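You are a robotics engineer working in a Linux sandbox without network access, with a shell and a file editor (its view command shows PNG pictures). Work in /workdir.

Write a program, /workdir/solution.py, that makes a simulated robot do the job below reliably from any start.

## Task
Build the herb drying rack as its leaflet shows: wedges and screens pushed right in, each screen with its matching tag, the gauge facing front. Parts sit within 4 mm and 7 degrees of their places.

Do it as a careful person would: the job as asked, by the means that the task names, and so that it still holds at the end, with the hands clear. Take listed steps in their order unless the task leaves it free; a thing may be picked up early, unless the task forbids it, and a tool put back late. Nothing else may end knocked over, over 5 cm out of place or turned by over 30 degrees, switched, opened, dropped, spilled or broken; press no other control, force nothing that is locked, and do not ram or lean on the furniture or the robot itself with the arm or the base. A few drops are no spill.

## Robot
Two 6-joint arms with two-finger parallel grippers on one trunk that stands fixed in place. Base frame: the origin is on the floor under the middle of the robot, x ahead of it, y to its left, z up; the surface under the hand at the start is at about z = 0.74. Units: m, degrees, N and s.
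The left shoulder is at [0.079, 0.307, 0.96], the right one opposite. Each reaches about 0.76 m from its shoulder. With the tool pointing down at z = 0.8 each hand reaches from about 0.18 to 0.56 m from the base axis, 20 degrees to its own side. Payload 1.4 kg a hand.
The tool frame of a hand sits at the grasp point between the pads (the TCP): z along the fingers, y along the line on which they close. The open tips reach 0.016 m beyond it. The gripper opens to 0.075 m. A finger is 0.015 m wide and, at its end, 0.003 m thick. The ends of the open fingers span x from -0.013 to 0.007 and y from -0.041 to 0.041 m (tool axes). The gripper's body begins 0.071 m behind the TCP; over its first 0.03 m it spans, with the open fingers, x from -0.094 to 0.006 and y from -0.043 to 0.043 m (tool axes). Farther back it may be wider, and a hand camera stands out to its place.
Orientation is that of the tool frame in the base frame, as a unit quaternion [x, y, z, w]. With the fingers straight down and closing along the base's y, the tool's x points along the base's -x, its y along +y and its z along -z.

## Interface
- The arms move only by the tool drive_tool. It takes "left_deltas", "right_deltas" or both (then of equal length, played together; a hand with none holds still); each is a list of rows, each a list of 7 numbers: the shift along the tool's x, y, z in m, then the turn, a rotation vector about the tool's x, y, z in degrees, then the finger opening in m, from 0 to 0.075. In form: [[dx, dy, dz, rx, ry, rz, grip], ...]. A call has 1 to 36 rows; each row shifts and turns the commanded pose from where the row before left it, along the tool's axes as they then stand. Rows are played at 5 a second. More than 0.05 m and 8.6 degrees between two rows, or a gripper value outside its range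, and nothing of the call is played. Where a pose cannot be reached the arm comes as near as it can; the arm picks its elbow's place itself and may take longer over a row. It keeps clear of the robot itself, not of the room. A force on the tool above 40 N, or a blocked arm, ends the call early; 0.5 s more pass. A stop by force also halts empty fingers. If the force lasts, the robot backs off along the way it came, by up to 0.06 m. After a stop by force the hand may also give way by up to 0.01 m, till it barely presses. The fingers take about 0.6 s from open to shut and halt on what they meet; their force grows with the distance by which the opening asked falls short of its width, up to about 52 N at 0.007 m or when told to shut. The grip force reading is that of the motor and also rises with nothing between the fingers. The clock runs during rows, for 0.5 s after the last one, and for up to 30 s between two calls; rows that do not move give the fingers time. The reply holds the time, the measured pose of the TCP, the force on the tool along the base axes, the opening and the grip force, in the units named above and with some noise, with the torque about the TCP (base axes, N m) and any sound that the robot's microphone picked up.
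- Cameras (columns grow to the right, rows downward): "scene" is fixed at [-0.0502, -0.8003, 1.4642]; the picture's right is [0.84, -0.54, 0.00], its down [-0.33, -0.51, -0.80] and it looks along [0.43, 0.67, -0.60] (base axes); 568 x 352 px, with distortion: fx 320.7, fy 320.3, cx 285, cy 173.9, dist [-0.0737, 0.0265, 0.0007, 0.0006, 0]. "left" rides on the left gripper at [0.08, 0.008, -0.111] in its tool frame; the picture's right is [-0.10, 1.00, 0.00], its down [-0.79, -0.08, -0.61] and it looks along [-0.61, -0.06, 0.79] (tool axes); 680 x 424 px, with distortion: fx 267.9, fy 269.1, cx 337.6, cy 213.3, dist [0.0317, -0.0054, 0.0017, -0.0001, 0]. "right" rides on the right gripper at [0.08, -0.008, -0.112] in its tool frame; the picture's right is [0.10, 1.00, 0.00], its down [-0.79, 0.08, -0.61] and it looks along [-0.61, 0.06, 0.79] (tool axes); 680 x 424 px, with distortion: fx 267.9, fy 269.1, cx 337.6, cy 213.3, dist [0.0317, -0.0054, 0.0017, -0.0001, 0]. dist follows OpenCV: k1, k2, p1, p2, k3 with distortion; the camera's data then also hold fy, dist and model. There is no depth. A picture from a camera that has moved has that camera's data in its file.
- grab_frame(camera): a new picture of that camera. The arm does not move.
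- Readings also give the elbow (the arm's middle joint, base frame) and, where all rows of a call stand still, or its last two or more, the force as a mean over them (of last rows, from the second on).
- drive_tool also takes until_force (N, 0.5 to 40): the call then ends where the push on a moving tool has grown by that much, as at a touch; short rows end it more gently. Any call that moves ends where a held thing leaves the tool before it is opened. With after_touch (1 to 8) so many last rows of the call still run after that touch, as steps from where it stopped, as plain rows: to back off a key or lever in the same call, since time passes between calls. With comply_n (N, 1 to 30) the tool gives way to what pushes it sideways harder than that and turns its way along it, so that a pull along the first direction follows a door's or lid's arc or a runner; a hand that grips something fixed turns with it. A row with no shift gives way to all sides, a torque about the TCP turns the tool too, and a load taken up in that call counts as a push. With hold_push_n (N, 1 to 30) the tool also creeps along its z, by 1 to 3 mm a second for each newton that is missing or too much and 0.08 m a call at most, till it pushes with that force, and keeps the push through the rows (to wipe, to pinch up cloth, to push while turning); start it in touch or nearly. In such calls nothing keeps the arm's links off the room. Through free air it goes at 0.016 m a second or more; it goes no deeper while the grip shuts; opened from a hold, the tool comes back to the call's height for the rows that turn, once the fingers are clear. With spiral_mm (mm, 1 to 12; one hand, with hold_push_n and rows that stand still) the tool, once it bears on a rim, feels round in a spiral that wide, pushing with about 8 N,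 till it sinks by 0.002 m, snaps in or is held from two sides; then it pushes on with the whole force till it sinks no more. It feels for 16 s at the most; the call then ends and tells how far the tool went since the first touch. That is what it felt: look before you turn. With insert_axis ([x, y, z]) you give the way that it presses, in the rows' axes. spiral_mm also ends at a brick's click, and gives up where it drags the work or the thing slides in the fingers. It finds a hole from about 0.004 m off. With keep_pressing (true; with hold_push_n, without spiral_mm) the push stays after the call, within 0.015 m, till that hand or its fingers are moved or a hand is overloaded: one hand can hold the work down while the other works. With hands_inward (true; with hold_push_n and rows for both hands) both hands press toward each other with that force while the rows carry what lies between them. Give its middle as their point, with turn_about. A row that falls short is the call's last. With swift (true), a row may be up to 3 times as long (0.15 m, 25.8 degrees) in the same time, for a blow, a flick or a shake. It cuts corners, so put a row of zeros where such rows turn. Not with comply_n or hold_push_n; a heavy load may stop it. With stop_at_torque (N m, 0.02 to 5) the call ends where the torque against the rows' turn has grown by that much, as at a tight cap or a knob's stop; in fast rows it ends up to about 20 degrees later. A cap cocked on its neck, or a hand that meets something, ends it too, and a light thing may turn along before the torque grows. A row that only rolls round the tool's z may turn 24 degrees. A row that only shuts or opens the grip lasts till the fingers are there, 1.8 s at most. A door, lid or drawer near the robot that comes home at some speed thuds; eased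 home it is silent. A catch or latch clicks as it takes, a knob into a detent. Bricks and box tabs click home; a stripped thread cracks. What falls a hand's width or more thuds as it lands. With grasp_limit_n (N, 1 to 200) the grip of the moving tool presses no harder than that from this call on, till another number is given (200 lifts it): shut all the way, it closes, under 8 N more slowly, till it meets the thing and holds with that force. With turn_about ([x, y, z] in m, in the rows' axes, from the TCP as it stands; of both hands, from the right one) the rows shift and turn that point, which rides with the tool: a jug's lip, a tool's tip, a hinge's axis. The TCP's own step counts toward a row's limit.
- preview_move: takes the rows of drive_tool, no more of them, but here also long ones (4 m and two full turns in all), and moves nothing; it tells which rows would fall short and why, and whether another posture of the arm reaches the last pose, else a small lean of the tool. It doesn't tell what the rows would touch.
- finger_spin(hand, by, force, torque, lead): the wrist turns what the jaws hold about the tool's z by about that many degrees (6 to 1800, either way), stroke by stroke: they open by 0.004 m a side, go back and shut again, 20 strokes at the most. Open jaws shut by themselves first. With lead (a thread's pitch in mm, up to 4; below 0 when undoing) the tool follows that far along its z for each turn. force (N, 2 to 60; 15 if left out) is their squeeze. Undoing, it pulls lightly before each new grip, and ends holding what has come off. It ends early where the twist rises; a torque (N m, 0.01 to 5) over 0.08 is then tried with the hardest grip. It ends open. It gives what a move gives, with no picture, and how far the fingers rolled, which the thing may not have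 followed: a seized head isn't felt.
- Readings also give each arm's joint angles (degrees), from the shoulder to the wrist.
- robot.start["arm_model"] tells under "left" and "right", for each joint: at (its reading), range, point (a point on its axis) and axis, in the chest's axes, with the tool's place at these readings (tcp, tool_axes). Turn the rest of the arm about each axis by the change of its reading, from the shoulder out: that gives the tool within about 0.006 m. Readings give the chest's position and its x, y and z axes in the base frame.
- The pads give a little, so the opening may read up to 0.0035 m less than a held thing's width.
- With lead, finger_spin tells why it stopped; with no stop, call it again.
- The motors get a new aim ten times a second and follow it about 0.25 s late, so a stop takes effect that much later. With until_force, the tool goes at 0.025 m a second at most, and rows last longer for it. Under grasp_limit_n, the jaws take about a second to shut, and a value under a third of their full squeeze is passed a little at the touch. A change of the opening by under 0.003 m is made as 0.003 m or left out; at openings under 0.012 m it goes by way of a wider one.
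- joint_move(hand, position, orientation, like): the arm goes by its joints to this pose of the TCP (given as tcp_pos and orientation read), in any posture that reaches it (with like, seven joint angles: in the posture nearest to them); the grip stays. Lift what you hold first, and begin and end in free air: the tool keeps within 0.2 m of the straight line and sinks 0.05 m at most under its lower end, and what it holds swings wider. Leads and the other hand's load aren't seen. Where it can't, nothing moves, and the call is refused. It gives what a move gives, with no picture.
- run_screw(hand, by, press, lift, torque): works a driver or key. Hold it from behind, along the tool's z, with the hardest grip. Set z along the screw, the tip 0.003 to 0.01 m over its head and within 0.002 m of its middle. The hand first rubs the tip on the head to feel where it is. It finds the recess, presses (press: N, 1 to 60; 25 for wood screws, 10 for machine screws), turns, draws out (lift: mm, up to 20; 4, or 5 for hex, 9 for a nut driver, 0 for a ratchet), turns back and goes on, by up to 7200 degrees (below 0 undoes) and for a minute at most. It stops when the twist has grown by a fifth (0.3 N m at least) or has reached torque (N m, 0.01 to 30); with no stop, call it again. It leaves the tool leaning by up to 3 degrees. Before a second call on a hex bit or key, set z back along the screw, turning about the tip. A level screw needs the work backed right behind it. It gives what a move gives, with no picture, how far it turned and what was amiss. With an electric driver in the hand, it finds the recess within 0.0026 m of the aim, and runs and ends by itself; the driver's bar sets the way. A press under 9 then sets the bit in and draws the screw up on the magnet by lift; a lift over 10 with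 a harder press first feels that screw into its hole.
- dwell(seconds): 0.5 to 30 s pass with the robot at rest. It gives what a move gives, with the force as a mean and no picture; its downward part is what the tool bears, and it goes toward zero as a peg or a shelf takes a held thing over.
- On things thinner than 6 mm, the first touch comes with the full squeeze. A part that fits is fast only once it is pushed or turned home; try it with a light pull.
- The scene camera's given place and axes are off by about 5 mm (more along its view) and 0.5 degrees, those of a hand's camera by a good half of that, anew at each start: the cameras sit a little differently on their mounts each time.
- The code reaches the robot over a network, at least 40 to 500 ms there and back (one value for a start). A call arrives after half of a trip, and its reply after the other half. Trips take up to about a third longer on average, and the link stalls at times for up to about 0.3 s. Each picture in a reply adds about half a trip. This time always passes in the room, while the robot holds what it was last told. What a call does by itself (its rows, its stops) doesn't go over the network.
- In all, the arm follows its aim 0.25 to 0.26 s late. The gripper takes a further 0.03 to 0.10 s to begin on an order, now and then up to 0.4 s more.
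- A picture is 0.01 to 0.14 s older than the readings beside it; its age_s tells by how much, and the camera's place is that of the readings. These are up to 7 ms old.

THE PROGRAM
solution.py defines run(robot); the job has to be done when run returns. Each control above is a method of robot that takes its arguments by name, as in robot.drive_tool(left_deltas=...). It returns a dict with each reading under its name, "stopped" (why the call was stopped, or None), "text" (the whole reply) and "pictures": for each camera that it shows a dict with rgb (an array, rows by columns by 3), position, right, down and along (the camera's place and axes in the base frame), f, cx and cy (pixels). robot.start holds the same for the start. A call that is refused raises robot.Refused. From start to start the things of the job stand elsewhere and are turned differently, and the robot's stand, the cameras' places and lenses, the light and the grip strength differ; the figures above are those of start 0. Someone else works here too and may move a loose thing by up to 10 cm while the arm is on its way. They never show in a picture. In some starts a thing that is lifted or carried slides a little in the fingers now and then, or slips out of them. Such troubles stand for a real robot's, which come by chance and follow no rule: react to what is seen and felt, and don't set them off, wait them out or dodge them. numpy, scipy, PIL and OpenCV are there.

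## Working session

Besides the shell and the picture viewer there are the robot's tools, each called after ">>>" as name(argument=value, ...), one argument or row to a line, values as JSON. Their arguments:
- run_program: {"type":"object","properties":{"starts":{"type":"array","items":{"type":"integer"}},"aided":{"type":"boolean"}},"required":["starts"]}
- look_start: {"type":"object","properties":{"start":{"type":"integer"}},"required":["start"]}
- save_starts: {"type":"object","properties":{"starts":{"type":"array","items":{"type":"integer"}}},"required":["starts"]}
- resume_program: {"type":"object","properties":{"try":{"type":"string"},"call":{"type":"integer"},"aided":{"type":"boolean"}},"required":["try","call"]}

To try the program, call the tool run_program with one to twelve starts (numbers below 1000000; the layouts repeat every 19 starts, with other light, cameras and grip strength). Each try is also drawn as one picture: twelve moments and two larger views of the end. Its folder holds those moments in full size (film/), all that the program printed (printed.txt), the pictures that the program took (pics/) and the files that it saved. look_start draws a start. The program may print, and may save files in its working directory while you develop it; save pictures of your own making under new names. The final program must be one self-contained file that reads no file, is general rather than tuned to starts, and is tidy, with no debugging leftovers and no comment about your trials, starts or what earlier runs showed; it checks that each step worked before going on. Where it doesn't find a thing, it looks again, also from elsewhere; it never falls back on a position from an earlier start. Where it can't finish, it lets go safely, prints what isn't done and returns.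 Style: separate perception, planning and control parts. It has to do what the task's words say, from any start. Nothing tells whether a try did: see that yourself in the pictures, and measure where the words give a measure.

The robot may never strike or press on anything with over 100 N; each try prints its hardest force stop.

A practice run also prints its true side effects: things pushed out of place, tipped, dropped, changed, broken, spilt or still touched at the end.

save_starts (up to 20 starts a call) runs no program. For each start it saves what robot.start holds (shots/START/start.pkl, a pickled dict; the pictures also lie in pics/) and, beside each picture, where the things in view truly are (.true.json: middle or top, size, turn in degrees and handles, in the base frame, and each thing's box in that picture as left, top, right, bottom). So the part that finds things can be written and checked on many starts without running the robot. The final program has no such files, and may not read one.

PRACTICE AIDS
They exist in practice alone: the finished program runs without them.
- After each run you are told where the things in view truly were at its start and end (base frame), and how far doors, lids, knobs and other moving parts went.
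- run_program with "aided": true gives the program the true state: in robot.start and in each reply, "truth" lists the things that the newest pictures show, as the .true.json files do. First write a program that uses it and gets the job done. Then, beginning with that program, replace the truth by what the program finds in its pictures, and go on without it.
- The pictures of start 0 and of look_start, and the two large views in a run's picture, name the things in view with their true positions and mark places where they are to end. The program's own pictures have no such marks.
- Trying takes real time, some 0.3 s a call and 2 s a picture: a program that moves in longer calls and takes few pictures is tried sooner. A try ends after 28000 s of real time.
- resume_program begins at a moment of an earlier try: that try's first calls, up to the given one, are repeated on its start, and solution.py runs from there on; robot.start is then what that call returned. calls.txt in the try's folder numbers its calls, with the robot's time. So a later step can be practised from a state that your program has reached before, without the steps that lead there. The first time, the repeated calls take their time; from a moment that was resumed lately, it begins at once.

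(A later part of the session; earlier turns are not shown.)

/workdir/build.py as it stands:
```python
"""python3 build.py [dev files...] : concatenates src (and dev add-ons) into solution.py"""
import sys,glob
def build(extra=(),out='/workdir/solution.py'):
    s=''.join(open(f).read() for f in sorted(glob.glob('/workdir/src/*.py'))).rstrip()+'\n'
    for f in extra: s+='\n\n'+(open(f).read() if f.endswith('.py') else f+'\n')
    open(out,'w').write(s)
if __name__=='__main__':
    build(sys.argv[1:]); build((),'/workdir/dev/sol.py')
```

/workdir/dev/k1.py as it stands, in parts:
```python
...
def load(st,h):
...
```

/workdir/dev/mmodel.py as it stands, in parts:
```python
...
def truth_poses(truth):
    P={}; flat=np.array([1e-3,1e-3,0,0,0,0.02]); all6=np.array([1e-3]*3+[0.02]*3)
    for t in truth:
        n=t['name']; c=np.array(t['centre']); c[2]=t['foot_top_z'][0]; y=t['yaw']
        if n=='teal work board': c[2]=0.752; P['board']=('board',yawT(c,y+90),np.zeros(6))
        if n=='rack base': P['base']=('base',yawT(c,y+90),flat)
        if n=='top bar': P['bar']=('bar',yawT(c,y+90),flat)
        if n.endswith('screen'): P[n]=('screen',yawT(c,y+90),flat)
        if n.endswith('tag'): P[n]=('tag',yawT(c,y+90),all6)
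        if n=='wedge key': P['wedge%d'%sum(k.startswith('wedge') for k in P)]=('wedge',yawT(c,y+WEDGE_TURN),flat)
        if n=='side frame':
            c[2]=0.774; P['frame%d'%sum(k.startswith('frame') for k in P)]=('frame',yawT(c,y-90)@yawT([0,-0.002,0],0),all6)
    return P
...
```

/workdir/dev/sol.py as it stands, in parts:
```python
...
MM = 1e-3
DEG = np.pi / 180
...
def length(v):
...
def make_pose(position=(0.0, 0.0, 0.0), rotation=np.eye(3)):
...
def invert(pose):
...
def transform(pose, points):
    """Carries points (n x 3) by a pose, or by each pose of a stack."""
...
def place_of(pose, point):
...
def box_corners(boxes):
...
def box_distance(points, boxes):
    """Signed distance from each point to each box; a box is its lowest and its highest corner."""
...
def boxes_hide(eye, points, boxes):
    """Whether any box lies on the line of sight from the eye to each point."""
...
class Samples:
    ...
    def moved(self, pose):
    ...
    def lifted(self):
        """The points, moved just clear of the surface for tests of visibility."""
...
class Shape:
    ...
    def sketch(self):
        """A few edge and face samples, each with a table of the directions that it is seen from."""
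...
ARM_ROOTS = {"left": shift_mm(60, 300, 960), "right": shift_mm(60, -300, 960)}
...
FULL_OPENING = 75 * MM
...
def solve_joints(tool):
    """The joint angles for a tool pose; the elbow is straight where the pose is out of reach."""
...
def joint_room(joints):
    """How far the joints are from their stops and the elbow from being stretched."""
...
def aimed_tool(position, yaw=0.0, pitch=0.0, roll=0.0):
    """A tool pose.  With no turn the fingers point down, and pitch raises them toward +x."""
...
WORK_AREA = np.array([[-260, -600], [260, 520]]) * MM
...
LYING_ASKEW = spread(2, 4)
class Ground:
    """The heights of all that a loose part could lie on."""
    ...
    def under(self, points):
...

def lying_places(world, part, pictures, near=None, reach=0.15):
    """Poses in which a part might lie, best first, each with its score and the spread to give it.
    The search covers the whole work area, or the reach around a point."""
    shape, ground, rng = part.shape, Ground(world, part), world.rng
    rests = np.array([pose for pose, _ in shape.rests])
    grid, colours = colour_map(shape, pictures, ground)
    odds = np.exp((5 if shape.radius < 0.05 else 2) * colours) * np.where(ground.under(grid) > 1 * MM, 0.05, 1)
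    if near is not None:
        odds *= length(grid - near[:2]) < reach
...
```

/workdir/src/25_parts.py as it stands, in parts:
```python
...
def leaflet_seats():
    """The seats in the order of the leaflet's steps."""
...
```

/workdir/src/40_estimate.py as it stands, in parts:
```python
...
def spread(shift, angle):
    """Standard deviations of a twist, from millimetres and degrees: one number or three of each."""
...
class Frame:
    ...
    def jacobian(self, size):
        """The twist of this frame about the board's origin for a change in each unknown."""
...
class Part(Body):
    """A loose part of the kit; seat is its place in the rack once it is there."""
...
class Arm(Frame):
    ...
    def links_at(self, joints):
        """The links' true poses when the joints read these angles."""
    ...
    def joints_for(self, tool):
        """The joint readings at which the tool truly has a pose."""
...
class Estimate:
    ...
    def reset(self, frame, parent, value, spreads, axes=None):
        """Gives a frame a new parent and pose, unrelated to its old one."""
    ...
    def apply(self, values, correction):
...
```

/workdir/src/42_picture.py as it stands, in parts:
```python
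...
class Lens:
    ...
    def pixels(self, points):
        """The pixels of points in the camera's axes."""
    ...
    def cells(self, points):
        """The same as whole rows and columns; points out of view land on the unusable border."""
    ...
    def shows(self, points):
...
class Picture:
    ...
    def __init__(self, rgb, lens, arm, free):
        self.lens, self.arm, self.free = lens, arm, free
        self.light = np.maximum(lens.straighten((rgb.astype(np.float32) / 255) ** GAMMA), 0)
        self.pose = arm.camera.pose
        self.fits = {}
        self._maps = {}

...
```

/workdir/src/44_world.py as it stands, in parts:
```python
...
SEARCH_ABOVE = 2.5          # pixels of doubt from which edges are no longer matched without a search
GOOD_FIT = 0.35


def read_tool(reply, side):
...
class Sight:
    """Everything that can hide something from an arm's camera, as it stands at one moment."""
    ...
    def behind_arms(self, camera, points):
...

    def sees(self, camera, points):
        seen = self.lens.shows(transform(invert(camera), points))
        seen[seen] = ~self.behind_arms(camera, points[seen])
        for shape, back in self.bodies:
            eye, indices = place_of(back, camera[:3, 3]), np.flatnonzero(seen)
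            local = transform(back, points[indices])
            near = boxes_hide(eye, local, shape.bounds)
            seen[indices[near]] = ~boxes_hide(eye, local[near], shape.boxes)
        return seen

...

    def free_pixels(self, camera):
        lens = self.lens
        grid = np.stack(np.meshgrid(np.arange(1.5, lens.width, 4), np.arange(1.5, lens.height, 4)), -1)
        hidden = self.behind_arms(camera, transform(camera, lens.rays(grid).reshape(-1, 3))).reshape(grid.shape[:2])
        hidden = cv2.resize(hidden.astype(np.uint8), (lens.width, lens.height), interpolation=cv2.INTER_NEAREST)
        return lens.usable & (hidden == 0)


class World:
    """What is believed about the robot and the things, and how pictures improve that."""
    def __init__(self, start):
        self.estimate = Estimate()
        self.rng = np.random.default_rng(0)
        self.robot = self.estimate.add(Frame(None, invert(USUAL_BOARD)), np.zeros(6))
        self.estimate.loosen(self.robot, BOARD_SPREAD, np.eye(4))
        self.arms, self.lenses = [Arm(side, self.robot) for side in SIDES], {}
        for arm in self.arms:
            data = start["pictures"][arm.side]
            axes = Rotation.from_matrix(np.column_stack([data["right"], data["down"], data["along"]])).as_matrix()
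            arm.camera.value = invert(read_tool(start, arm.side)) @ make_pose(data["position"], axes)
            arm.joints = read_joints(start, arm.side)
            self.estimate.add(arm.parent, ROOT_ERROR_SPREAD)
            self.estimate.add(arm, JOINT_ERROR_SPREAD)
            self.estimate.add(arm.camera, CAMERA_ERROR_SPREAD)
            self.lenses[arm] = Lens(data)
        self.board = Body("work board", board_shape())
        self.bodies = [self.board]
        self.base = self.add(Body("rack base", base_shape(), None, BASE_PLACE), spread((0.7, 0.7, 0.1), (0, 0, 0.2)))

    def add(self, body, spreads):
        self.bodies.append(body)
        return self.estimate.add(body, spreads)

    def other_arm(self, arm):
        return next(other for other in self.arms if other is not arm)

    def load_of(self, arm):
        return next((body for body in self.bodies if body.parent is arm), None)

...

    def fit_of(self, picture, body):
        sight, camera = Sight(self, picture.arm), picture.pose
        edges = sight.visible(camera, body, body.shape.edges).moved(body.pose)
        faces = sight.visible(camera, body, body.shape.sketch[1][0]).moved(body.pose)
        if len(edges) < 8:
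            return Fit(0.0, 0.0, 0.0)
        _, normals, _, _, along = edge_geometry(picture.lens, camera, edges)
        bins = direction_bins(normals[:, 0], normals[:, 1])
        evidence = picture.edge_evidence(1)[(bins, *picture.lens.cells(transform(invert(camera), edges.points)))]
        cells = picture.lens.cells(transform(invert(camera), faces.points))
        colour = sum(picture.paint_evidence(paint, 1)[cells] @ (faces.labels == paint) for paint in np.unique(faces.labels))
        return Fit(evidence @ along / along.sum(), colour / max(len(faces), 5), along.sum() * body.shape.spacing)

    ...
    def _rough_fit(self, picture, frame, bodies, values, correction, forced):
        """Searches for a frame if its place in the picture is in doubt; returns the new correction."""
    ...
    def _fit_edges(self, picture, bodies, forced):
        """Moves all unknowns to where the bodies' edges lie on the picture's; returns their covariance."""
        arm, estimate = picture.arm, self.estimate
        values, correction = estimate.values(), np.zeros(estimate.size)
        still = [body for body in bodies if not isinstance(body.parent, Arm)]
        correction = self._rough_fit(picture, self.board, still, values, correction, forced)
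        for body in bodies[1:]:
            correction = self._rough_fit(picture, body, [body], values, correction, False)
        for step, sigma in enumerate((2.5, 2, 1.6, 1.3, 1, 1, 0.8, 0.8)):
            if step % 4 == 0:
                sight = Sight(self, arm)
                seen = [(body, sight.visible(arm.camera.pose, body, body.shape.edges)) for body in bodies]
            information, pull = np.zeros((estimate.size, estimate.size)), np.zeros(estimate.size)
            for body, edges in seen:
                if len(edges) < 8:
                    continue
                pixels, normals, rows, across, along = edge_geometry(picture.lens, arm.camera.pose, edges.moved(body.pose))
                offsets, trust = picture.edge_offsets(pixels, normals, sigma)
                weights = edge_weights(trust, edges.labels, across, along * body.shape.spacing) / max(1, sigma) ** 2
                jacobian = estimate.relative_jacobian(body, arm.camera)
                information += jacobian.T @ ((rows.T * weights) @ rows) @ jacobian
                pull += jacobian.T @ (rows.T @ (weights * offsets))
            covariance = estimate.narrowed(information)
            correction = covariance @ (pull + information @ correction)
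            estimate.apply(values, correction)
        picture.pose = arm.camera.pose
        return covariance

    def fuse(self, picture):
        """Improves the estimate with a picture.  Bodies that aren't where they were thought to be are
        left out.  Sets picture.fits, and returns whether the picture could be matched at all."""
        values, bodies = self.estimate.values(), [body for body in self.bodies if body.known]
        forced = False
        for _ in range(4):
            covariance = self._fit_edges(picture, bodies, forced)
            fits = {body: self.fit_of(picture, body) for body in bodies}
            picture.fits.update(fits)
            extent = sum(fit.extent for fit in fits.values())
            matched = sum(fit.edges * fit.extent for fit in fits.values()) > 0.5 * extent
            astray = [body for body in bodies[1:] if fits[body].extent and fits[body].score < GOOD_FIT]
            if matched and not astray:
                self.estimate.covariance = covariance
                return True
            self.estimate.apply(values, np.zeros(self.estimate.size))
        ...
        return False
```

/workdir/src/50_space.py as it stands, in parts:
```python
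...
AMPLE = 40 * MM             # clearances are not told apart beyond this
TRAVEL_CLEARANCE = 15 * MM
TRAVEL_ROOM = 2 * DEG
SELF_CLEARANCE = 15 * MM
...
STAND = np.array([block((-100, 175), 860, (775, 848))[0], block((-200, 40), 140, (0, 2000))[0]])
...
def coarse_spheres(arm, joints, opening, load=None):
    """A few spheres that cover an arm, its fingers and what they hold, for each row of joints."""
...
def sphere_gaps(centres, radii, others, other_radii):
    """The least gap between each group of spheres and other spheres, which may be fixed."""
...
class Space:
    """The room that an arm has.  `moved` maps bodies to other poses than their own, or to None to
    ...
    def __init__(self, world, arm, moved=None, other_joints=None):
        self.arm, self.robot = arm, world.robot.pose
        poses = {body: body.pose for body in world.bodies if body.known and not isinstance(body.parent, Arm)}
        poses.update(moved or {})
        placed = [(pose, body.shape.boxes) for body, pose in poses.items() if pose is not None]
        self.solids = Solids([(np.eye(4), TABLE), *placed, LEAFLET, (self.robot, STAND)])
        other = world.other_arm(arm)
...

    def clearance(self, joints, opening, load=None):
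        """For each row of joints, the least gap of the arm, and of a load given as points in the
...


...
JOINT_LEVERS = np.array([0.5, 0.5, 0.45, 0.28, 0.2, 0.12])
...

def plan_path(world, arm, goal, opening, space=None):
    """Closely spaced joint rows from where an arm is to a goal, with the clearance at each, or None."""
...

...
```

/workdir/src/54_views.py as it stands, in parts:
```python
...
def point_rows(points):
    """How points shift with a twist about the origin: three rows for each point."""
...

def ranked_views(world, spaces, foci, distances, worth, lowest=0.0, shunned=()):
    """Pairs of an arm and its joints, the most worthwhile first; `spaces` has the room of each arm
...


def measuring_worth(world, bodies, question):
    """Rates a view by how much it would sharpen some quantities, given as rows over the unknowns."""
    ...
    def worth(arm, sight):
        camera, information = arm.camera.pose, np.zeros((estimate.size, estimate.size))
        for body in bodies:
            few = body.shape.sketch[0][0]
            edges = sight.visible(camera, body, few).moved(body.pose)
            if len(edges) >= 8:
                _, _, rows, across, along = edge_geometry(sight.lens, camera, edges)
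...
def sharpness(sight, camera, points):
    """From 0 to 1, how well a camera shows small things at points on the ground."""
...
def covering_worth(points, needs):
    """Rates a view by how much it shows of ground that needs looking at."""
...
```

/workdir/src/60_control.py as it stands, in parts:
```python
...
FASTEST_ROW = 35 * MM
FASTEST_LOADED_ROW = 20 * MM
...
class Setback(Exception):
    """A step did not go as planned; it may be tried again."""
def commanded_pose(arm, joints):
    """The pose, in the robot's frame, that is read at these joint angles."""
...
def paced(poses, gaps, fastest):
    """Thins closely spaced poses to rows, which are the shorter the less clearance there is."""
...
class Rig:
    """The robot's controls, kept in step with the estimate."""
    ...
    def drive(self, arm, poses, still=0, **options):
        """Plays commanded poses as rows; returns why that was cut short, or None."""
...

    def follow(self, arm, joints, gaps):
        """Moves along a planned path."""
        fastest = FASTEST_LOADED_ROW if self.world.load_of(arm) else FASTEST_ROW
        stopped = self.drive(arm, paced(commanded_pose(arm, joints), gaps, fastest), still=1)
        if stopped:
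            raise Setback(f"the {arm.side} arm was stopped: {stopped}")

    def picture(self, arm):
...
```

```bash
cd /workdir && python3 - <<'EOF'
s=open('src/44_world.py').read()
old=s[s.index('    def sees(self, camera, points):'):s.index('    def free_pixels')]
new='''    def sees(self, camera, points, free=None):
        """Which points are in view; a picture's free pixels may stand in for the arms."""
        local = transform(invert(camera), points)
        seen = self.lens.shows(local)
        seen[seen] = ~self.behind_arms(camera, points[seen]) if free is None else free[self.lens.cells(local[seen])]
        for shape, back in self.bodies:
            eye, indices = place_of(back, camera[:3, 3]), np.flatnonzero(seen)
            local = transform(back, points[indices])
            near = boxes_hide(eye, local, shape.bounds)
            seen[indices[near]] = ~boxes_hide(eye, local[near], shape.boxes)
        return seen

    def visible(self, camera, body, samples, free=None):
        return samples[self.sees(camera, transform(body.pose, samples.lifted()), free)]

'''
s=s.replace(old,new)
s=s.replace('''    def fit_of(self, picture, body):
        sight, camera = Sight(self, picture.arm), picture.pose
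        edges = sight.visible(camera, body, body.shape.edges).moved(body.pose)
        faces = sight.visible(camera, body, body.shape.sketch[1][0]).moved(body.pose)
''','''    def fit_of(self, picture, body, sight=None):
        sight, camera = sight or Sight(self, picture.arm), picture.pose
        edges, faces = (sight.visible(camera, body, samples, picture.free).moved(body.pose)
                        for samples in (body.shape.edges, body.shape.sketch[1][0]))
''')
s=s.replace('''        still = [body for body in bodies if not isinstance(body.parent, Arm)]
        correction = self._rough_fit(picture, self.board, still, values, correction, forced)
        for body in bodies[1:]:
            correction = self._rough_fit(picture, body, [body], values, correction, False)
''','''        for body in bodies:
            group = [b for b in bodies if not isinstance(b.parent, Arm)] if body is self.board else [body]
            correction = self._rough_fit(picture, body, group, values, correction, forced and body is bodies[0])
''')
old=s[s.index('    def fuse(self, picture):'):]
new='''    def fuse(self, picture, bodies=None):
        """Improves the estimate with a picture of some bodies, or of all.  Those that aren't where they
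        were thought to be are left out.  Sets picture.fits, and returns whether the picture matched."""
        values, bodies = self.estimate.values(), bodies or [body for body in self.bodies if body.known]
        forced = False
        for _ in range(4):
            covariance = self._fit_edges(picture, bodies, forced)
            sight = Sight(self, picture.arm)
            fits = {body: self.fit_of(picture, body, sight) for body in bodies}
            picture.fits.update(fits)
            extent = sum(fit.extent for fit in fits.values())
            matched = sum(fit.edges * fit.extent for fit in fits.values()) > GOOD_PICTURE * extent
            astray = [body for body in bodies[1:] if fits[body].extent and fits[body].score < GOOD_FIT]
            if matched and not astray:
                self.estimate.covariance = covariance
                return True
            self.estimate.apply(values, np.zeros(self.estimate.size))
            if forced and not matched and not astray:
                break
            if matched or forced:
                bodies = [body for body in bodies if body not in astray]
            forced = not matched
        picture.pose = picture.arm.camera.pose
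        return False


'''
s=s.replace(old,new)
s=s.replace("GOOD_FIT = 0.35\n","GOOD_FIT = 0.35\nGOOD_PICTURE = 0.5\n")
s=s.replace('''(0, 0, 0.2)))

    def add(self''','''(0, 0, 0.2)))
        self.seats = leaflet_seats()
        self.parts = [self.add(Part(seat.kind), np.zeros(6)) for seat in self.seats]
        self.first_belief = self.estimate.values(), self.estimate.covariance.copy()

    def forget(self):
        """Goes back to what was believed before the first picture."""
        self.estimate.apply(self.first_belief[0], np.zeros(self.estimate.size))
        self.estimate.covariance = self.first_belief[1].copy()

    def add(self''')
open('src/44_world.py','w').write(s)

s=open('src/50_space.py').read().rstrip()+'''


def parking_postures(world, arm, postures):
    """Raised postures of an arm, those first that best keep out of the way of the other arm's postures."""
    rng, count = world.rng, 200
    side = np.sign(ARM_ROOTS[arm.side][1, 3])
    places = rng.uniform((0.18, 0.1, 0.98), (0.36, 0.6, 1.15), (count, 3)) * (1, side, 1)
    tools = aimed_tool(places, side * rng.uniform(-20, 50, count) * DEG, rng.uniform(5, 60, count) * DEG)
    joints = arm.joints_for(world.robot.pose @ tools)
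    good = joint_room(joints) > 2 * TRAVEL_ROOM
    good &= Space(world, arm, other_joints=postures).clearance(joints, arm.opening) > 0.7 * AMPLE
    others = world.other_arm(arm).links_at(postures)[:, 6, :3, 3]
    apart = length(transform(world.robot.pose, places[good])[:, None] - others).min(1)
    return joints[good][np.argsort(0.2 * length((joints[good] - arm.joints) * JOINT_LEVERS) - np.minimum(apart, 0.45))]


'''
open('src/50_space.py','w').write(s)

s=open('src/60_control.py').read()
s=s.replace('''    def follow(self, arm, joints, gaps):
        """Moves along a planned path."""
        fastest = FASTEST_LOADED_ROW if self.world.load_of(arm) else FASTEST_ROW
        stopped = self.drive(arm, paced(commanded_pose(arm, joints), gaps, fastest), still=1)
        if stopped:
            raise Setback(f"the {arm.side} arm was stopped: {stopped}")
''','''    def try_travel(self, arm, goal):
        """Goes to a posture if there is a free way to it as things stand."""
        path = plan_path(self.world, arm, goal, arm.opening)
        if path is not None:
            fastest = FASTEST_LOADED_ROW if self.world.load_of(arm) else FASTEST_ROW
            stopped = self.drive(arm, paced(commanded_pose(arm, path[0]), path[1], fastest), still=1)
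            if stopped:
                raise Setback(f"the {arm.side} arm was stopped on its way: {stopped}")
        return path is not None

    def park(self, arm, postures):
        """Takes an arm out of the way of some postures of the other one."""
        postures = np.vstack([postures, self.world.other_arm(arm).joints])
        if not any(self.try_travel(arm, goal) for goal in parking_postures(self.world, arm, postures)[:4]):
            raise Setback(f"the {arm.side} arm can't make way")

    def travel(self, arm, goal, later=()):
        """Goes to a posture; the other arm makes way for it, and for postures to be taken later."""
        postures, other = np.vstack([goal, *later]), self.world.other_arm(arm)
        crowded = Space(self.world, arm).apart(postures) < TRAVEL_CLEARANCE
        if crowded or not self.try_travel(arm, goal):
            self.park(other, postures)
            if not self.try_travel(arm, goal):
                raise Setback(f"there is no free way for the {arm.side} arm")
''')
open('src/60_control.py','w').write(s)

s=open('src/50_space.py').read()
s=s.replace('''        self.arm, self.robot = arm, world.robot.pose
''','''        self.arm, self.load = arm, world.load_of(arm)
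''').replace("(self.robot, STAND)","(world.robot.pose, STAND)")
s=s.replace('''    def clearance(self, joints, opening, load=None):''','''    def apart(self, joints):
        """The least clearance from the other arm in any of some postures."""
        return sphere_gaps(*coarse_spheres(self.arm, joints, FULL_OPENING, self.load), *self.others).min() - SELF_CLEARANCE

    def clearance(self, joints, opening, load=None):''')
open('src/50_space.py','w').write(s)
EOF
cat > src/70_scout.py <<'EOF'
# ==================================================================================================
# Task: looking round
# ==================================================================================================

# Poses for the first pictures, in the robot's frame: y of the left and of the right hand, and pitch.
LOOKOUTS = ((0.14, -0.2, 12), (0.05, -0.28, 20), (0.22, -0.1, 5), (0.1, -0.24, 28))
IN_HOLDER = spread((1.5, 1.5, 0.7), 2)
SURELY_THERE = 0.6
SCAN_HEIGHT = 110 * MM
CLOSE_HEIGHT = 80 * MM


class Scout:
    """Moves the hand cameras to find things and to measure them."""

    def __init__(self, rig):
        self.rig, self.world = rig, rig.world

    def look(self, arm):
        picture = self.rig.picture(arm)
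        picture.matched = self.world.fuse(picture)
        return picture

    def look_from(self, spaces, foci, distances, worth, lowest=0.0, shunned=()):
        """Takes a picture from the best view that can be reached."""
        for _ in range(3):
            for arm, joints in ranked_views(self.world, spaces, foci, distances, worth, lowest, shunned)[:3]:
                if self.rig.try_travel(arm, joints):
                    return self.look(arm)
            distances, shunned = (distances[0], 1.3 * distances[1]), shunned[1:]
        raise Setback("there is no place to look from")

    def both_spaces(self):
        return {arm: Space(self.world, arm) for arm in self.world.arms if self.world.load_of(arm) is None}

    def find_board(self):
        """Looks at the board from high up, till both cameras agree with one place for it."""
        world = self.world
        for *sideways, pitch in LOOKOUTS:
            world.forget()
            goals = [solve_joints(invert(ARM_ROOTS[arm.side]) @ aimed_tool((0.3, y, 1.05), 0.0, pitch * DEG))
                     for arm, y in zip(world.arms, sideways)]
            for arm, goal in [*zip(world.arms, goals)] * 2:
                if length(goal - arm.joints) > 3 * DEG:
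                    self.rig.try_travel(arm, goal)
            pictures = [self.look(arm) for arm in world.arms]
            if all(p.matched and p.fits[world.board].edges > 0.55 and p.fits[world.base].edges > 0.45 for p in pictures):
                return pictures
        raise Setback("the work board was not found")

    def scan(self, near=None, reach=0.15):
        """Pictures that together show the work area, or the reach around a point, from above."""
        world = self.world
        grid = np.stack(np.meshgrid(*(np.arange(low, high, 20 * MM) for low, high in WORK_AREA.T)), -1).reshape(-1, 2)
        points = np.column_stack([grid, Ground(world, None).under(grid) + 5 * MM])
        on_board = box_distance(points, world.board.shape.bounds)[:, 0] < 60 * MM
        needs = np.where(on_board, 1.0, 0.3) if near is None else 1.0 * (length(grid - near[:2]) < reach)
        whole, pictures = needs.sum(), []
        while len(pictures) < 2 or (len(pictures) < 9 and needs.sum() > 0.25 * whole):
            foci = points[world.rng.choice(len(points), 200, p=needs ** 2 / (needs ** 2).sum())]
            pictures.append(self.look_from(self.both_spaces(), foci, (0.26, 0.36), covering_worth(points, needs), SCAN_HEIGHT))
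            needs = needs * (1 - 0.8 * sharpness(Sight(world, pictures[-1].arm), pictures[-1].pose, points))
        return [picture for picture in pictures if picture.matched]

    def examine(self, part, pose, pictures):
        """Looks closely where a part is supposed to lie, and takes it as known if it is seen there."""
        world, close = self.world, []
        for _ in range(2):
            world.estimate.reset(part, None, pose, LYING_ASKEW)
            question = point_rows(transform(pose, box_corners(part.shape.bounds))) @ part.jacobian(world.estimate.size)
            distances = np.array([0.14, 0.2]) + part.shape.radius / 2
            spaces = {arm: Space(world, arm, {part: pose}) for arm in self.both_spaces()}
            part.known = True
            worth = measuring_worth(world, [part, world.board, world.base], question)
            close.append(self.look_from(spaces, part.centre, distances, worth, CLOSE_HEIGHT, [p.pose[:3, 3] for p in close], part))
            pose, _, spreads = lying_places(world, part, close + pictures, part.centre, 35 * MM)[0]
        world.estimate.reset(part, None, pose, spreads, make_pose(place_of(pose, part.shape.centre)))
        part.known = True
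        world.fuse(close[-1], [part])
        fits = [world.fit_of(picture, part) for picture in close]
        part.known = sum(fit.score * fit.extent for fit in fits) > SURELY_THERE * sum(fit.extent for fit in fits)
        return part.known

    def find(self, part, pictures, near=None, reach=0.15):
        """Tries the likeliest places for a part that some pictures suggest."""
        part.known, tried = False, []
        for pose, _, _ in lying_places(self.world, part, pictures, near, reach) if pictures else ():
            centre = place_of(pose, part.shape.centre)
            if len(tried) < 2 and all(length(centre - other) > 35 * MM for other in tried):
                tried.append(centre)
                if self.examine(part, pose, pictures):
                    return True
        return False

    def survey(self):
        """Finds the board and as many of the parts as show up."""
        world = self.world
        pictures = self.find_board()
        for name, poses in HOLDER_POSES.items():
            parts = [part for part in world.parts if part.name == name]
            for part, pose in zip(parts, poses) if len(parts) == len(poses) else ():
                world.estimate.reset(part, None, pose, IN_HOLDER)
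                part.known = True
        pictures += self.scan()
        for part in sorted(world.parts, key=lambda part: -np.prod(np.ptp(part.shape.corners, axis=0))):
            if not part.known:
                self.find(part, pictures)


EOF
python3 - <<'EOF'
s=open('/workdir/src/70_scout.py').read()
s=s.replace('''    def look(self, arm):
        picture = self.rig.picture(arm)
        picture.matched = self.world.fuse(picture)
        return picture

    def look_from(self, spaces, foci, distances, worth, lowest=0.0, shunned=()):
        """Takes a picture from the best view that can be reached."""
''','''    def look(self, arm):
        picture = self.rig.picture(arm)
        picture.matched = self.world.fuse(picture)
        return picture

    def take_view(self, spaces, foci, distances, worth, lowest=0.0, shunned=()):
        """Moves a camera to the best view that can be reached, and returns its arm."""
''').replace('''                    return self.look(arm)
''','''                    return arm
''').replace('''            pictures.append(self.look_from(self.both_spaces(), foci, (0.26, 0.36), covering_worth(points, needs), SCAN_HEIGHT))
            needs = needs * (1 - 0.8 * sharpness(Sight(world, pictures[-1].arm), pictures[-1].pose, points))
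''','''            arm = self.take_view(self.both_spaces(), foci, (0.26, 0.36), covering_worth(points, needs), SCAN_HEIGHT)
            pictures.append(self.look(arm))
            needs = needs * (1 - 0.8 * sharpness(Sight(world, arm), arm.camera.pose, points))
''').replace('''            spaces = {arm: Space(world, arm, {part: pose}) for arm in self.both_spaces()}
            part.known = True
            worth = measuring_worth(world, [part, world.board, world.base], question)
            close.append(self.look_from(spaces, part.centre, distances, worth, CLOSE_HEIGHT, [p.pose[:3, 3] for p in close], part))
''','''            part.known = True
            worth = measuring_worth(world, [part, world.board, world.base], question)
            arm = self.take_view(self.both_spaces(), part.centre, distances, worth, CLOSE_HEIGHT, [p.pose[:3, 3] for p in close])
            part.known = False
            close.append(self.look(arm))
''')
open('/workdir/src/70_scout.py','w').write(s)
s=open('/workdir/src/42_picture.py').read()
s=s.replace("        self.fits = {}\n","        self.matched, self.fits = False, {}\n")
open('/workdir/src/42_picture.py','w').write(s)
EOF
cat > dev/hooks.py <<'EOF'
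# ---- dev hooks ----
import time as _time, pickle as _pickle, os as _os, sys as _sys, traceback as _tb, functools as _ft
np.set_printoptions(precision=1,suppress=True,linewidth=220)
class _D: depth=0; n=0; calls=0; t0=_time.process_time(); truth={}; robot=None; world=None; prof={}; save=True; raw=[]
def _log(*a): print('%5.0f c%-4d'%(_time.process_time()-_D.t0,_D.calls)+' '*_D.depth,*a,flush=True)
def _short(v):
    if isinstance(v,Body): return v.name
    if isinstance(v,Arm): return v.side
    if isinstance(v,Seat): return '['+v.name+']'
    if isinstance(v,np.ndarray) and v.shape==(4,4): return _ps(v)
    if isinstance(v,(bool,np.bool_,str,type(None),int)): return str(v)
    if isinstance(v,float): return '%.4f'%v
    return '.'
def _ps(T):
    e=Rotation.from_matrix(T[:3,:3]).as_euler('ZYX',degrees=True); return '(%.1f %.1f %.1f|%.1f %.1f %.1f)'%(*(T[:3,3]/MM),*e)
def _trace(owner,*names,quiet=False):
    for name in names:
        f=getattr(owner,name) if owner else globals()[name]
        def g(*a,_f=f,_n=name,**k):
            if not quiet: _log(_n,' '.join(s for s in map(_short,[*a,*k.values()]) if s!='.')); _D.depth+=1
            t=_time.process_time()
            try:
                r=_f(*a,**k)
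                if not quiet and _short(r) not in('.','None'): _log('->',_short(r))
                return r
            except Setback as e:
                if not getattr(e,'told',0): _log('!! Setback',e); e.told=1
                raise
            finally:
                if not quiet: _D.depth-=1
                p=_D.prof.setdefault(_n,[0,0]); p[0]+=1; p[1]+=_time.process_time()-t
        setattr(owner,name,g) if owner else globals().__setitem__(name,g)
def _overlay(world,pic,name,sc=1.5):
    im=(255*np.clip(pic.light,0,1)**(0.75/2.2)).astype(np.uint8)[:,:,::-1]
    im=cv2.resize(im,None,fx=sc,fy=sc,interpolation=cv2.INTER_CUBIC); sight=Sight(world,pic.arm)
    for b in world.bodies:
        if b.known:
            e=sight.visible(pic.pose,b,b.shape.edges); uv=pic.lens.pixels(transform(invert(pic.pose)@b.pose,e.points))
            f=pic.fits.get(b); col=(255,255,0) if f is None or f.score>=GOOD_FIT else (0,0,255)
            for p in (uv+.5)*sc-.5: cv2.circle(im,(int(round(p[0]*8)),int(round(p[1]*8))),5,col,-1,cv2.LINE_AA,3)
    im=np.ascontiguousarray(im[::-1,::-1]); cv2.putText(im,name,(5,18),0,0.6,(0,255,255),2); cv2.imwrite('o_'+name+'.jpg',im,[1,88])
_fuse=World.fuse
def _fuse2(self,pic,bodies=None):
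    r=_fuse(self,pic,bodies); _D.n+=1
    _log('pic',_D.n,pic.arm.side,'OK' if r else 'UNMATCHED',' '.join('%s %.2f/%.1f/%d'%(b.name[:3]+b.name.split()[-1][0],f.edges,f.colour,f.extent) for b,f in pic.fits.items() if f.extent>(0 if f.score<GOOD_FIT or isinstance(b.parent,Arm) or bodies else 400) and (bodies is None or b in bodies)))
    if _D.save: _overlay(self,pic,'%03d'%_D.n)
    return r
World.fuse=_fuse2
class _Robot:
    def __init__(s,r): s.r=r; s.start=r.start; s.Refused=r.Refused
    def __getattr__(s,n):
        def f(**k):
            rep=getattr(s.r,n)(**k); _D.calls+=1
            for t in rep.get('truth') or []:
                if isinstance(t,dict): _D.truth.setdefault((t['name'],_D.calls),[]).append(t)
            if rep.get('stopped'): _log('STOPPED',rep['stopped'])
            return rep
        return f
def _report(world):
    R=invert(world.robot.pose); _log('board',_ps(R))
    for b in world.bodies[1:]:
        c=max([k[1] for k in _D.truth if k[0].split()[-1]==b.name.split()[-1] and k[0].split()[0] in b.name+' humidity' or k[0]=='wedge key'==b.name+' key'],default=None)
        ts=[t for k,v in _D.truth.items() if k[1]==c and (k[0]==b.name or b.name in k[0]) for t in v]
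        p=place_of(R,b.centre); t=min(ts,key=lambda t:length(p-t['centre'])) if ts else None
        _log('  %-17s'%b.name,b.known,_ps(b.pose),'' if t is None else 'truth c%d d=%s yaw %.0f (est %.0f) tilt %s'%(c,(p-t['centre'])/MM,t['yaw'],Rotation.from_matrix((R@b.pose)[:3,:3]).as_euler('ZYX',degrees=True)[0]-90,t['tilt']))
def _profile(): print({k:(v[0],round(v[1])) for k,v in _D.prof.items()})
def _checkpoint(rig,name):
    w=rig.world; e=w.estimate
    d=dict(values=e.values(),cov=e.covariance,calls=_D.calls,n=_D.n,parents=[e.frames.index(f.parent) if f.parent in e.frames else None for f in e.frames],
      known=[b.known for b in w.bodies],seats=[None if p.seat is None else w.seats.index(p.seat) for p in w.parts],
      arms=[(a.joints,a.heading_drift,a.opening,rig.commands[a],rig.grips[a]) for a in w.arms],start=_D.start)
    _pickle.dump(d,open('ck_%s_c%d.pkl'%(name.replace(' ','_'),_D.calls),'wb'))
def _restore(path,robot=None):
    d=_pickle.load(open(path,'rb')); _D.start=d['start']; w=World(d['start']); e=w.estimate
    for f,v,p in zip(e.frames,d['values'],d['parents']): f.value=v; f.parent=None if p is None else e.frames[p]
    e.covariance=d['cov']; _D.calls=d['calls']; _D.n=d['n']
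    for b,k in zip(w.bodies,d['known']): b.known=k
    for p,s in zip(w.parts,d['seats']):
        if s is not None: p.seat=w.seats[s]; w.seats[s].part=p
    class R: start=d['start']
    rig=Rig(R,w); rig.robot=robot
    for a,(j,h,o,c,g) in zip(w.arms,d['arms']): a.joints,a.heading_drift,a.opening=j,h,o; rig.commands[a]=c; rig.grips[a]=g
    return rig
def _begin(robot):
    _D.start={k:v for k,v in robot.start.items() if k!='truth'}; _D.t0=_time.process_time(); return _Robot(robot)
_trace(Scout,'find_board','scan','examine','find')
_trace(Rig,'park')
_trace(None,'lying_places','ranked_views','plan_path',quiet=True); _trace(World,'fuse','picture',quiet=True)
EOF
cat > dev/run_survey.py <<'EOF'
def run(robot):
    robot=_begin(robot); world=World(robot.start); rig=Rig(robot,world)
    try:
        Scout(rig).survey()
    except Exception: _tb.print_exc(file=_sys.stdout)
    _checkpoint(rig,'survey'); _report(world); _profile()
EOF
python3 build.py dev/hooks.py dev/run_survey.py && python3 -c "import solution"
```

```text
(no output)
```

>>> run_program(
  starts=[0],
  aided=true,
)

```text
start 0: the program ran to its end; ended at 427 s after 59 calls; force stops 0; side effects: none; picture: runs/007_start0/film.png
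truly, at the start (base frame, m): side frame middle [0.575, 0.26, 0.872], turned -95.0 degrees; side frame middle [0.57, 0.208, 0.872], turned 85.0 degrees; top bar middle [0.474, -0.455, 0.76], turned -5.0 degrees; wedge key middle [0.4, -0.573, 0.752], turned 117.0 degrees; wedge key middle [0.257, -0.479, 0.764], turned 27.0 degrees; humidity gauge middle [0.498, -0.523, 0.788], turned -95.0 degrees; nettle screen middle [0.357, -0.32, 0.76], turned -95.0 degrees; nettle tag middle [0.366, 0.22, 0.771], turned -95.0 degrees; calendula screen middle [0.551, 0.075, 0.76], turned -95.0 degrees; calendula tag middle [0.371, 0.282, 0.771], turned -95.0 degrees; lavender screen middle [0.392, 0.089, 0.76], turned -95.0 degrees; lavender tag middle [0.435, 0.214, 0.771], turned -95.0 degrees; chamomile screen middle [0.516, -0.334, 0.76], turned -95.0 degrees; chamomile tag middle [0.441, 0.276, 0.771], turned -95.0 degrees; teal work board middle [0.452, -0.122, 0.757], turned -95.0 degrees; rack base middle [0.527, -0.129, 0.765], turned -95.0 degrees
truly, at the end (base frame, m): side frame middle [0.575, 0.26, 0.872], turned -95.0 degrees; side frame middle [0.57, 0.208, 0.872], turned 85.0 degrees; top bar middle [0.474, -0.455, 0.76], turned -5.0 degrees; wedge key middle [0.4, -0.573, 0.752], turned 117.0 degrees; wedge key middle [0.257, -0.479, 0.764], turned 27.0 degrees; humidity gauge middle [0.498, -0.523, 0.788], turned -95.0 degrees; nettle screen middle [0.357, -0.32, 0.76], turned -95.0 degrees; nettle tag middle [0.366, 0.22, 0.771], turned -95.0 degrees; calendula screen middle [0.551, 0.075, 0.76], turned -95.0 degrees; calendula tag middle [0.371, 0.282, 0.771], turned -95.0 degrees; lavender screen middle [0.392, 0.089, 0.76], turned -95.0 degrees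; chamomile screen middle [0.516, -0.334, 0.76], turned -95.0 degrees; chamomile tag middle [0.441, 0.276, 0.771], turned -95.0 degrees; plantain salve tin middle [0.323, -0.744, 0.749], turned -95.0 degrees; wrapped soap middle [0.48, -0.788, 0.749], turned -11.0 degrees
326 chas 0.42/0.3/567
  293 c55     pic 36 right OK wedw 1.03/0.6/319
  293 c55     -> True
  293 c55    -> True
  293 c55   find wedge
  300 c55    examine wedge (-13.6 -454.8 -12.0|-59.0 -0.0 0.0)
  301 c57     pic 37 right OK worb 1.10/0.6/598
  308 c59     pic 38 right OK worb 1.02/0.3/743 topb 1.12/0.6/450
  312 c59     pic 39 right OK wedw 1.22/0.4/312
  312 c59     -> True
  312 c59    -> True
  312 c59   board (455.5 -120.6 751.9|-4.7 0.0 0.0)
  312 c59     rack base         True (75.2 -0.2 0.1|0.0 0.0 0.0) truth c52 d=[3.4 2.1 0. ] yaw -95 (est -95) tilt 0
  312 c59     side frame        True (89.8 337.0 22.4|0.1 0.1 0.0) truth c59 d=[ 2.7  2.2 -0.1] yaw 85 (est -95) tilt 0
  312 c59     side frame        True (90.2 393.0 22.3|-180.0 0.1 -0.0) truth c59 d=[ 2.1  1.7 -0.2] yaw -95 (est 85) tilt 0
  312 c59     top bar           True (49.8 -330.1 0.1|-89.9 0.1 0.1) truth c59 d=[ 4.4  1.4 -0. ] yaw -5 (est -185) tilt 0
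  312 c59     wedge             True (-162.9 -372.9 -1.3|-147.1 2.0 0.2) truth c59 d=[ 5.5 -0.2 -1.4] yaw 27 (est -242) tilt 0
  312 c59     wedge             True (-13.5 -454.4 -12.1|-58.9 -0.2 0.1) truth c59 d=[ 5.2  0.7 -0.1] yaw 117 (est -154) tilt 0
  312 c59     nettle screen     True (-77.4 -205.3 0.2|0.0 0.1 -0.0) truth c59 d=[4.3 1.1 0.1] yaw -95 (est -95) tilt 0
  312 c59     nettle tag        True (-115.4 334.1 4.6|0.3 0.7 0.7) truth c59 d=[ 1.7  1.6 -0.5] yaw -95 (est -94) tilt 0
  312 c59     calendula screen  True (82.8 204.7 -0.0|0.0 -0.0 0.0) truth c59 d=[ 3.2  1.8 -0.1] yaw -95 (est -95) tilt 0
  312 c59     calendula tag     True (-114.9 395.9 4.7|-0.8 -0.6 -0.2) truth c59 d=[ 2.   1.4 -0.4] yaw -95 (est -95) tilt 0
  312 c59     lavender screen   True (-77.3 204.8 0.0|0.1 0.0 0.0) truth c59 d=[ 2.6  0.9 -0.1] yaw -95 (est -95) tilt 0
  312 c59     lavender tag      True (-45.0 333.9 4.6|-0.5 -0.1 -0.2) truth c50 d=[ 2.7  1.9 -0.4] yaw -95 (est -95) tilt 0
  312 c59     chamomile screen  True (82.7 -205.2 0.1|-0.0 0.1 -0.1) truth c59 d=[4.9 2.3 0. ] yaw -95 (est -95) tilt 0
  312 c59     chamomile tag     True (-44.8 396.1 4.6|-0.6 -0.6 0.3) truth c59 d=[ 1.8  1.9 -0.5] yaw -95 (est -95) tilt 0
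  312 c59     gauge             False (-114.0 434.5 4.9|129.5 -86.6 -158.1) truth c59 d=[-146.5  861.5  -32.9] yaw -95 (est 35) tilt 0
{'plan_path': (32, 34), 'picture': (29, 2), 'fuse': (39, 41), 'find_board': (1, 7), 'ranked_views': (28, 13), 'scan': (1, 16), 'lying_places': (28, 219), 'examine': (10, 194), 'find': (8, 289)}
```

```bash
cd /workdir && cut -c1-230 runs/007_start0/printed.txt | head -90; cat runs/007_start0/calls.txt | head -8 | cut -c1-250
```

```text
    0 c0    find_board 
    3 c3     pic 1 left OK worb 0.94/0.3/2225 racb 1.00/0.6/493
    7 c4     pic 2 right OK worb 0.87/0.2/2030 racb 1.06/0.5/539
    7 c4    scan 
    9 c6     pic 3 right OK worb 0.94/0.3/1412 racb 1.14/0.4/429
   14 c8     pic 4 left OK worb 1.16/0.1/2502 sidf 0.86/0.2/1134
   16 c10    pic 5 right OK worb 1.30/0.1/668 racb 1.09/0.6/761
   18 c12    pic 6 right OK worb 1.08/0.3/1090 racb 1.12/0.7/905 sidf 0.63/0.9/621 sidf 0.66/0.9/725
   19 c14    pic 7 left OK worb 1.09/0.3/1736 racb 0.97/0.6/489
   21 c16    pic 8 right OK worb 1.10/0.4/771
   22 c18    pic 9 right OK worb 1.03/0.2/1034 racb 0.96/0.2/495 sidf 0.60/1.0/718
   22 c18   find nettle screen
   39 c18    examine nettle screen (-78.6 -210.4 0.0|-0.0 -0.0 0.0)
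   41 c20     pic 10 right OK worb 0.93/0.1/1582 sidf 0.65/1.0/409
   49 c22     pic 11 right OK worb 0.80/-0.1/823 racb 0.88/0.7/850
   57 c22     pic 12 right OK nets 0.93/0.5/1537
   57 c22     -> True
   57 c22    -> True
   57 c22   find calendula screen
   71 c22    examine calendula screen (82.7 203.3 0.0|-1.1 -0.0 0.0)
   73 c24     pic 13 left OK worb 0.74/0.1/809 racb 0.98/0.5/1002 sidf 1.26/0.8/1744
   82 c26     pic 14 left OK worb 1.05/0.3/601 racb 1.07/0.8/627 sidf 1.11/0.9/1161 sidf 0.36/0.6/625
   90 c26     pic 15 left OK cals 0.94/0.7/1889
   90 c26     -> True
   90 c26    -> True
   90 c26   find lavender screen
  103 c26    examine lavender screen (-77.6 204.3 0.0|0.5 -0.0 -0.0)
  105 c28     pic 16 left OK worb 1.18/0.4/1789 racb 0.95/0.4/418 cals 0.71/0.7/687
  113 c30     pic 17 left OK worb 1.16/0.7/1052 racb 1.06/0.6/686 cals 0.77/0.7/773
  120 c30     pic 18 left OK lavs 0.96/0.7/1634
  120 c30     -> True
  120 c30    -> True
  120 c30   find chamomile screen
  134 c30    examine chamomile screen (259.8 375.1 60.2|174.6 5.5 90.0)
  144 c32     pic 19 left OK worb 1.18/0.5/814 sidf 1.00/0.8/1698 sidf 0.66/0.6/668 cals 1.22/0.5/416
  151 c34     pic 20 left OK sidf 1.14/0.9/1190
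  159 c34     pic 21 left UNMATCHED chas 0.13/-0.4/1010
  159 c34     -> False
  159 c34    examine chamomile screen (89.7 -205.3 14.6|2.7 2.3 180.0)
  160 c36     pic 22 right OK worb 0.81/0.1/713 racb 1.21/0.7/738
  168 c38     pic 23 right OK worb -0.23/0.4/357 racb 0.90/0.8/861
  176 c38     pic 24 right OK chas 0.74/0.4/1903
  176 c38     -> True
  176 c38    -> True
  176 c38   find top bar
  188 c38    examine top bar (49.5 -331.5 16.0|89.3 0.0 180.0)
  189 c40     pic 25 right OK worb 1.07/-0.1/585 chas 0.71/0.5/1160
  196 c42     pic 26 right OK worb 0.87/0.0/659 nets 1.06/0.6/506 chas 0.76/0.5/1664
  203 c42     pic 27 right OK topb 0.87/0.6/872
  203 c42     -> True
  203 c42    -> True
  203 c42   find gauge
  214 c42    examine gauge (282.7 148.7 -7.5|-65.8 0.0 64.1)
  215 c44     pic 28 left OK worb 0.94/0.0/404
  222 c46     pic 29 left OK worb 1.04/-0.1/693 cals 1.01/0.4/563
  229 c46     pic 30 left UNMATCHED gaug -0.07/-0.0/422
  229 c46     -> False
  229 c46    examine gauge (-178.5 428.5 6.3|51.2 0.7 66.8)
  254 c49     pic 31 left OK worb 1.18/0.4/1472 sidf 0.26/0.0/21 cals 0.78/0.7/1026 lavs 0.91/0.6/1180
  263 c51     pic 32 left OK worb 1.12/0.3/1782 sidf 0.29/0.0/24 lavs 1.02/0.7/771
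  270 c51     pic 33 left UNMATCHED gaug 0.04/0.0/462
  270 c51     -> False
  270 c51    -> False
  270 c51   find wedge
  280 c51    examine wedge (-164.8 -372.9 0.2|-149.7 0.1 1.4)
  281 c53     pic 34 right OK worb 0.92/0.6/1510 topb 0.93/0.5/431 nets 1.06/0.6/948 cals 0.54/0.7/554
  288 c55     pic 35 right OK worb 1.04/0.8/1213 racb 1.05/0.8/420 nets 0.92/0.6/1326 chas 0.42/0.3/567
  293 c55     pic 36 right OK wedw 1.03/0.6/319
  293 c55     -> True
  293 c55    -> True
  293 c55   find wedge
  300 c55    examine wedge (-13.6 -454.8 -12.0|-59.0 -0.0 0.0)
  301 c57     pic 37 right OK worb 1.10/0.6/598
  308 c59     pic 38 right OK worb 1.02/0.3/743 topb 1.12/0.6/450
  312 c59     pic 39 right OK wedw 1.22/0.4/312
  312 c59     -> True
  312 c59    -> True
  312 c59   board (455.5 -120.6 751.9|-4.7 0.0 0.0)
  312 c59     rack base         True (75.2 -0.2 0.1|0.0 0.0 0.0) truth c52 d=[3.4 2.1 0. ] yaw -95 (est -95) tilt 0
  312 c59     side frame        True (89.8 337.0 22.4|0.1 0.1 0.0) truth c59 d=[ 2.7  2.2 -0.1] yaw 85 (est -95) tilt 0
  312 c59     side frame        True (90.2 393.0 22.3|-180.0 0.1 -0.0) truth c59 d=[ 2.1  1.7 -0.2] yaw -95 (est 85) tilt 0
  312 c59     top bar           True (49.8 -330.1 0.1|-89.9 0.1 0.1) truth c59 d=[ 4.4  1.4 -0. ] yaw -5 (est -185) tilt 0
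  312 c59     wedge             True (-162.9 -372.9 -1.3|-147.1 2.0 0.2) truth c59 d=[ 5.5 -0.2 -1.4] yaw 27 (est -242) tilt 0
  312 c59     wedge             True (-13.5 -454.4 -12.1|-58.9 -0.2 0.1) truth c59 d=[ 5.2  0.7 -0.1] yaw 117 (est -154) tilt 0
  312 c59     nettle screen     True (-77.4 -205.3 0.2|0.0 0.1 -0.0) truth c59 d=[4.3 1.1 0.1] yaw -95 (est -95) tilt 0
  312 c59     nettle tag        True (-115.4 334.1 4.6|0.3 0.7 0.7) truth c59 d=[ 1.7  1.6 -0.5] yaw -95 (est -94) tilt 0
  312 c59     calendula screen  True (82.8 204.7 -0.0|0.0 -0.0 0.0) truth c59 d=[ 3.2  1.8 -0.1] yaw -95 (est -95) tilt 0
  312 c59     calendula tag     True (-114.9 395.9 4.7|-0.8 -0.6 -0.2) truth c59 d=[ 2.   1.4 -0.4] yaw -95 (est -95) tilt 0
  312 c59     lavender screen   True (-77.3 204.8 0.0|0.1 0.0 0.0) truth c59 d=[ 2.6  0.9 -0.1] yaw -95 (est -95) tilt 0
  312 c59     lavender tag      True (-45.0 333.9 4.6|-0.5 -0.1 -0.2) truth c50 d=[ 2.7  1.9 -0.4] yaw -95 (est -95) tilt 0
1 3.7 s drive_tool
2 6.1 s drive_tool
3 6.4 s grab_frame
4 9.9 s grab_frame
5 16.8 s drive_tool
6 17.0 s grab_frame
7 23.2 s drive_tool
8 23.5 s grab_frame
```

```bash
cd /workdir && cat > dev/sh.py <<'EOF'
"""sh.py run cols scale n1 n2 ... : sheet of overlays -> v/a.png"""
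import sys,cv2,numpy as np,glob
run=glob.glob('/workdir/runs/'+sys.argv[1]+'*')[0]; cols=int(sys.argv[2]); sc=float(sys.argv[3])
ims=[cv2.resize(cv2.imread(f'{run}/o_{int(n):03d}.jpg'),None,fx=sc,fy=sc,interpolation=cv2.INTER_AREA) for n in sys.argv[4:]]
while len(ims)%cols: ims.append(ims[0]*0)
cv2.imwrite('/workdir/v/a.png',np.vstack([np.hstack(ims[i:i+cols]) for i in range(0,len(ims),cols)]))
EOF
python3 dev/sh.py 007 2 0.8 3 8 24 27 25 38
```

```text
(no output)
```

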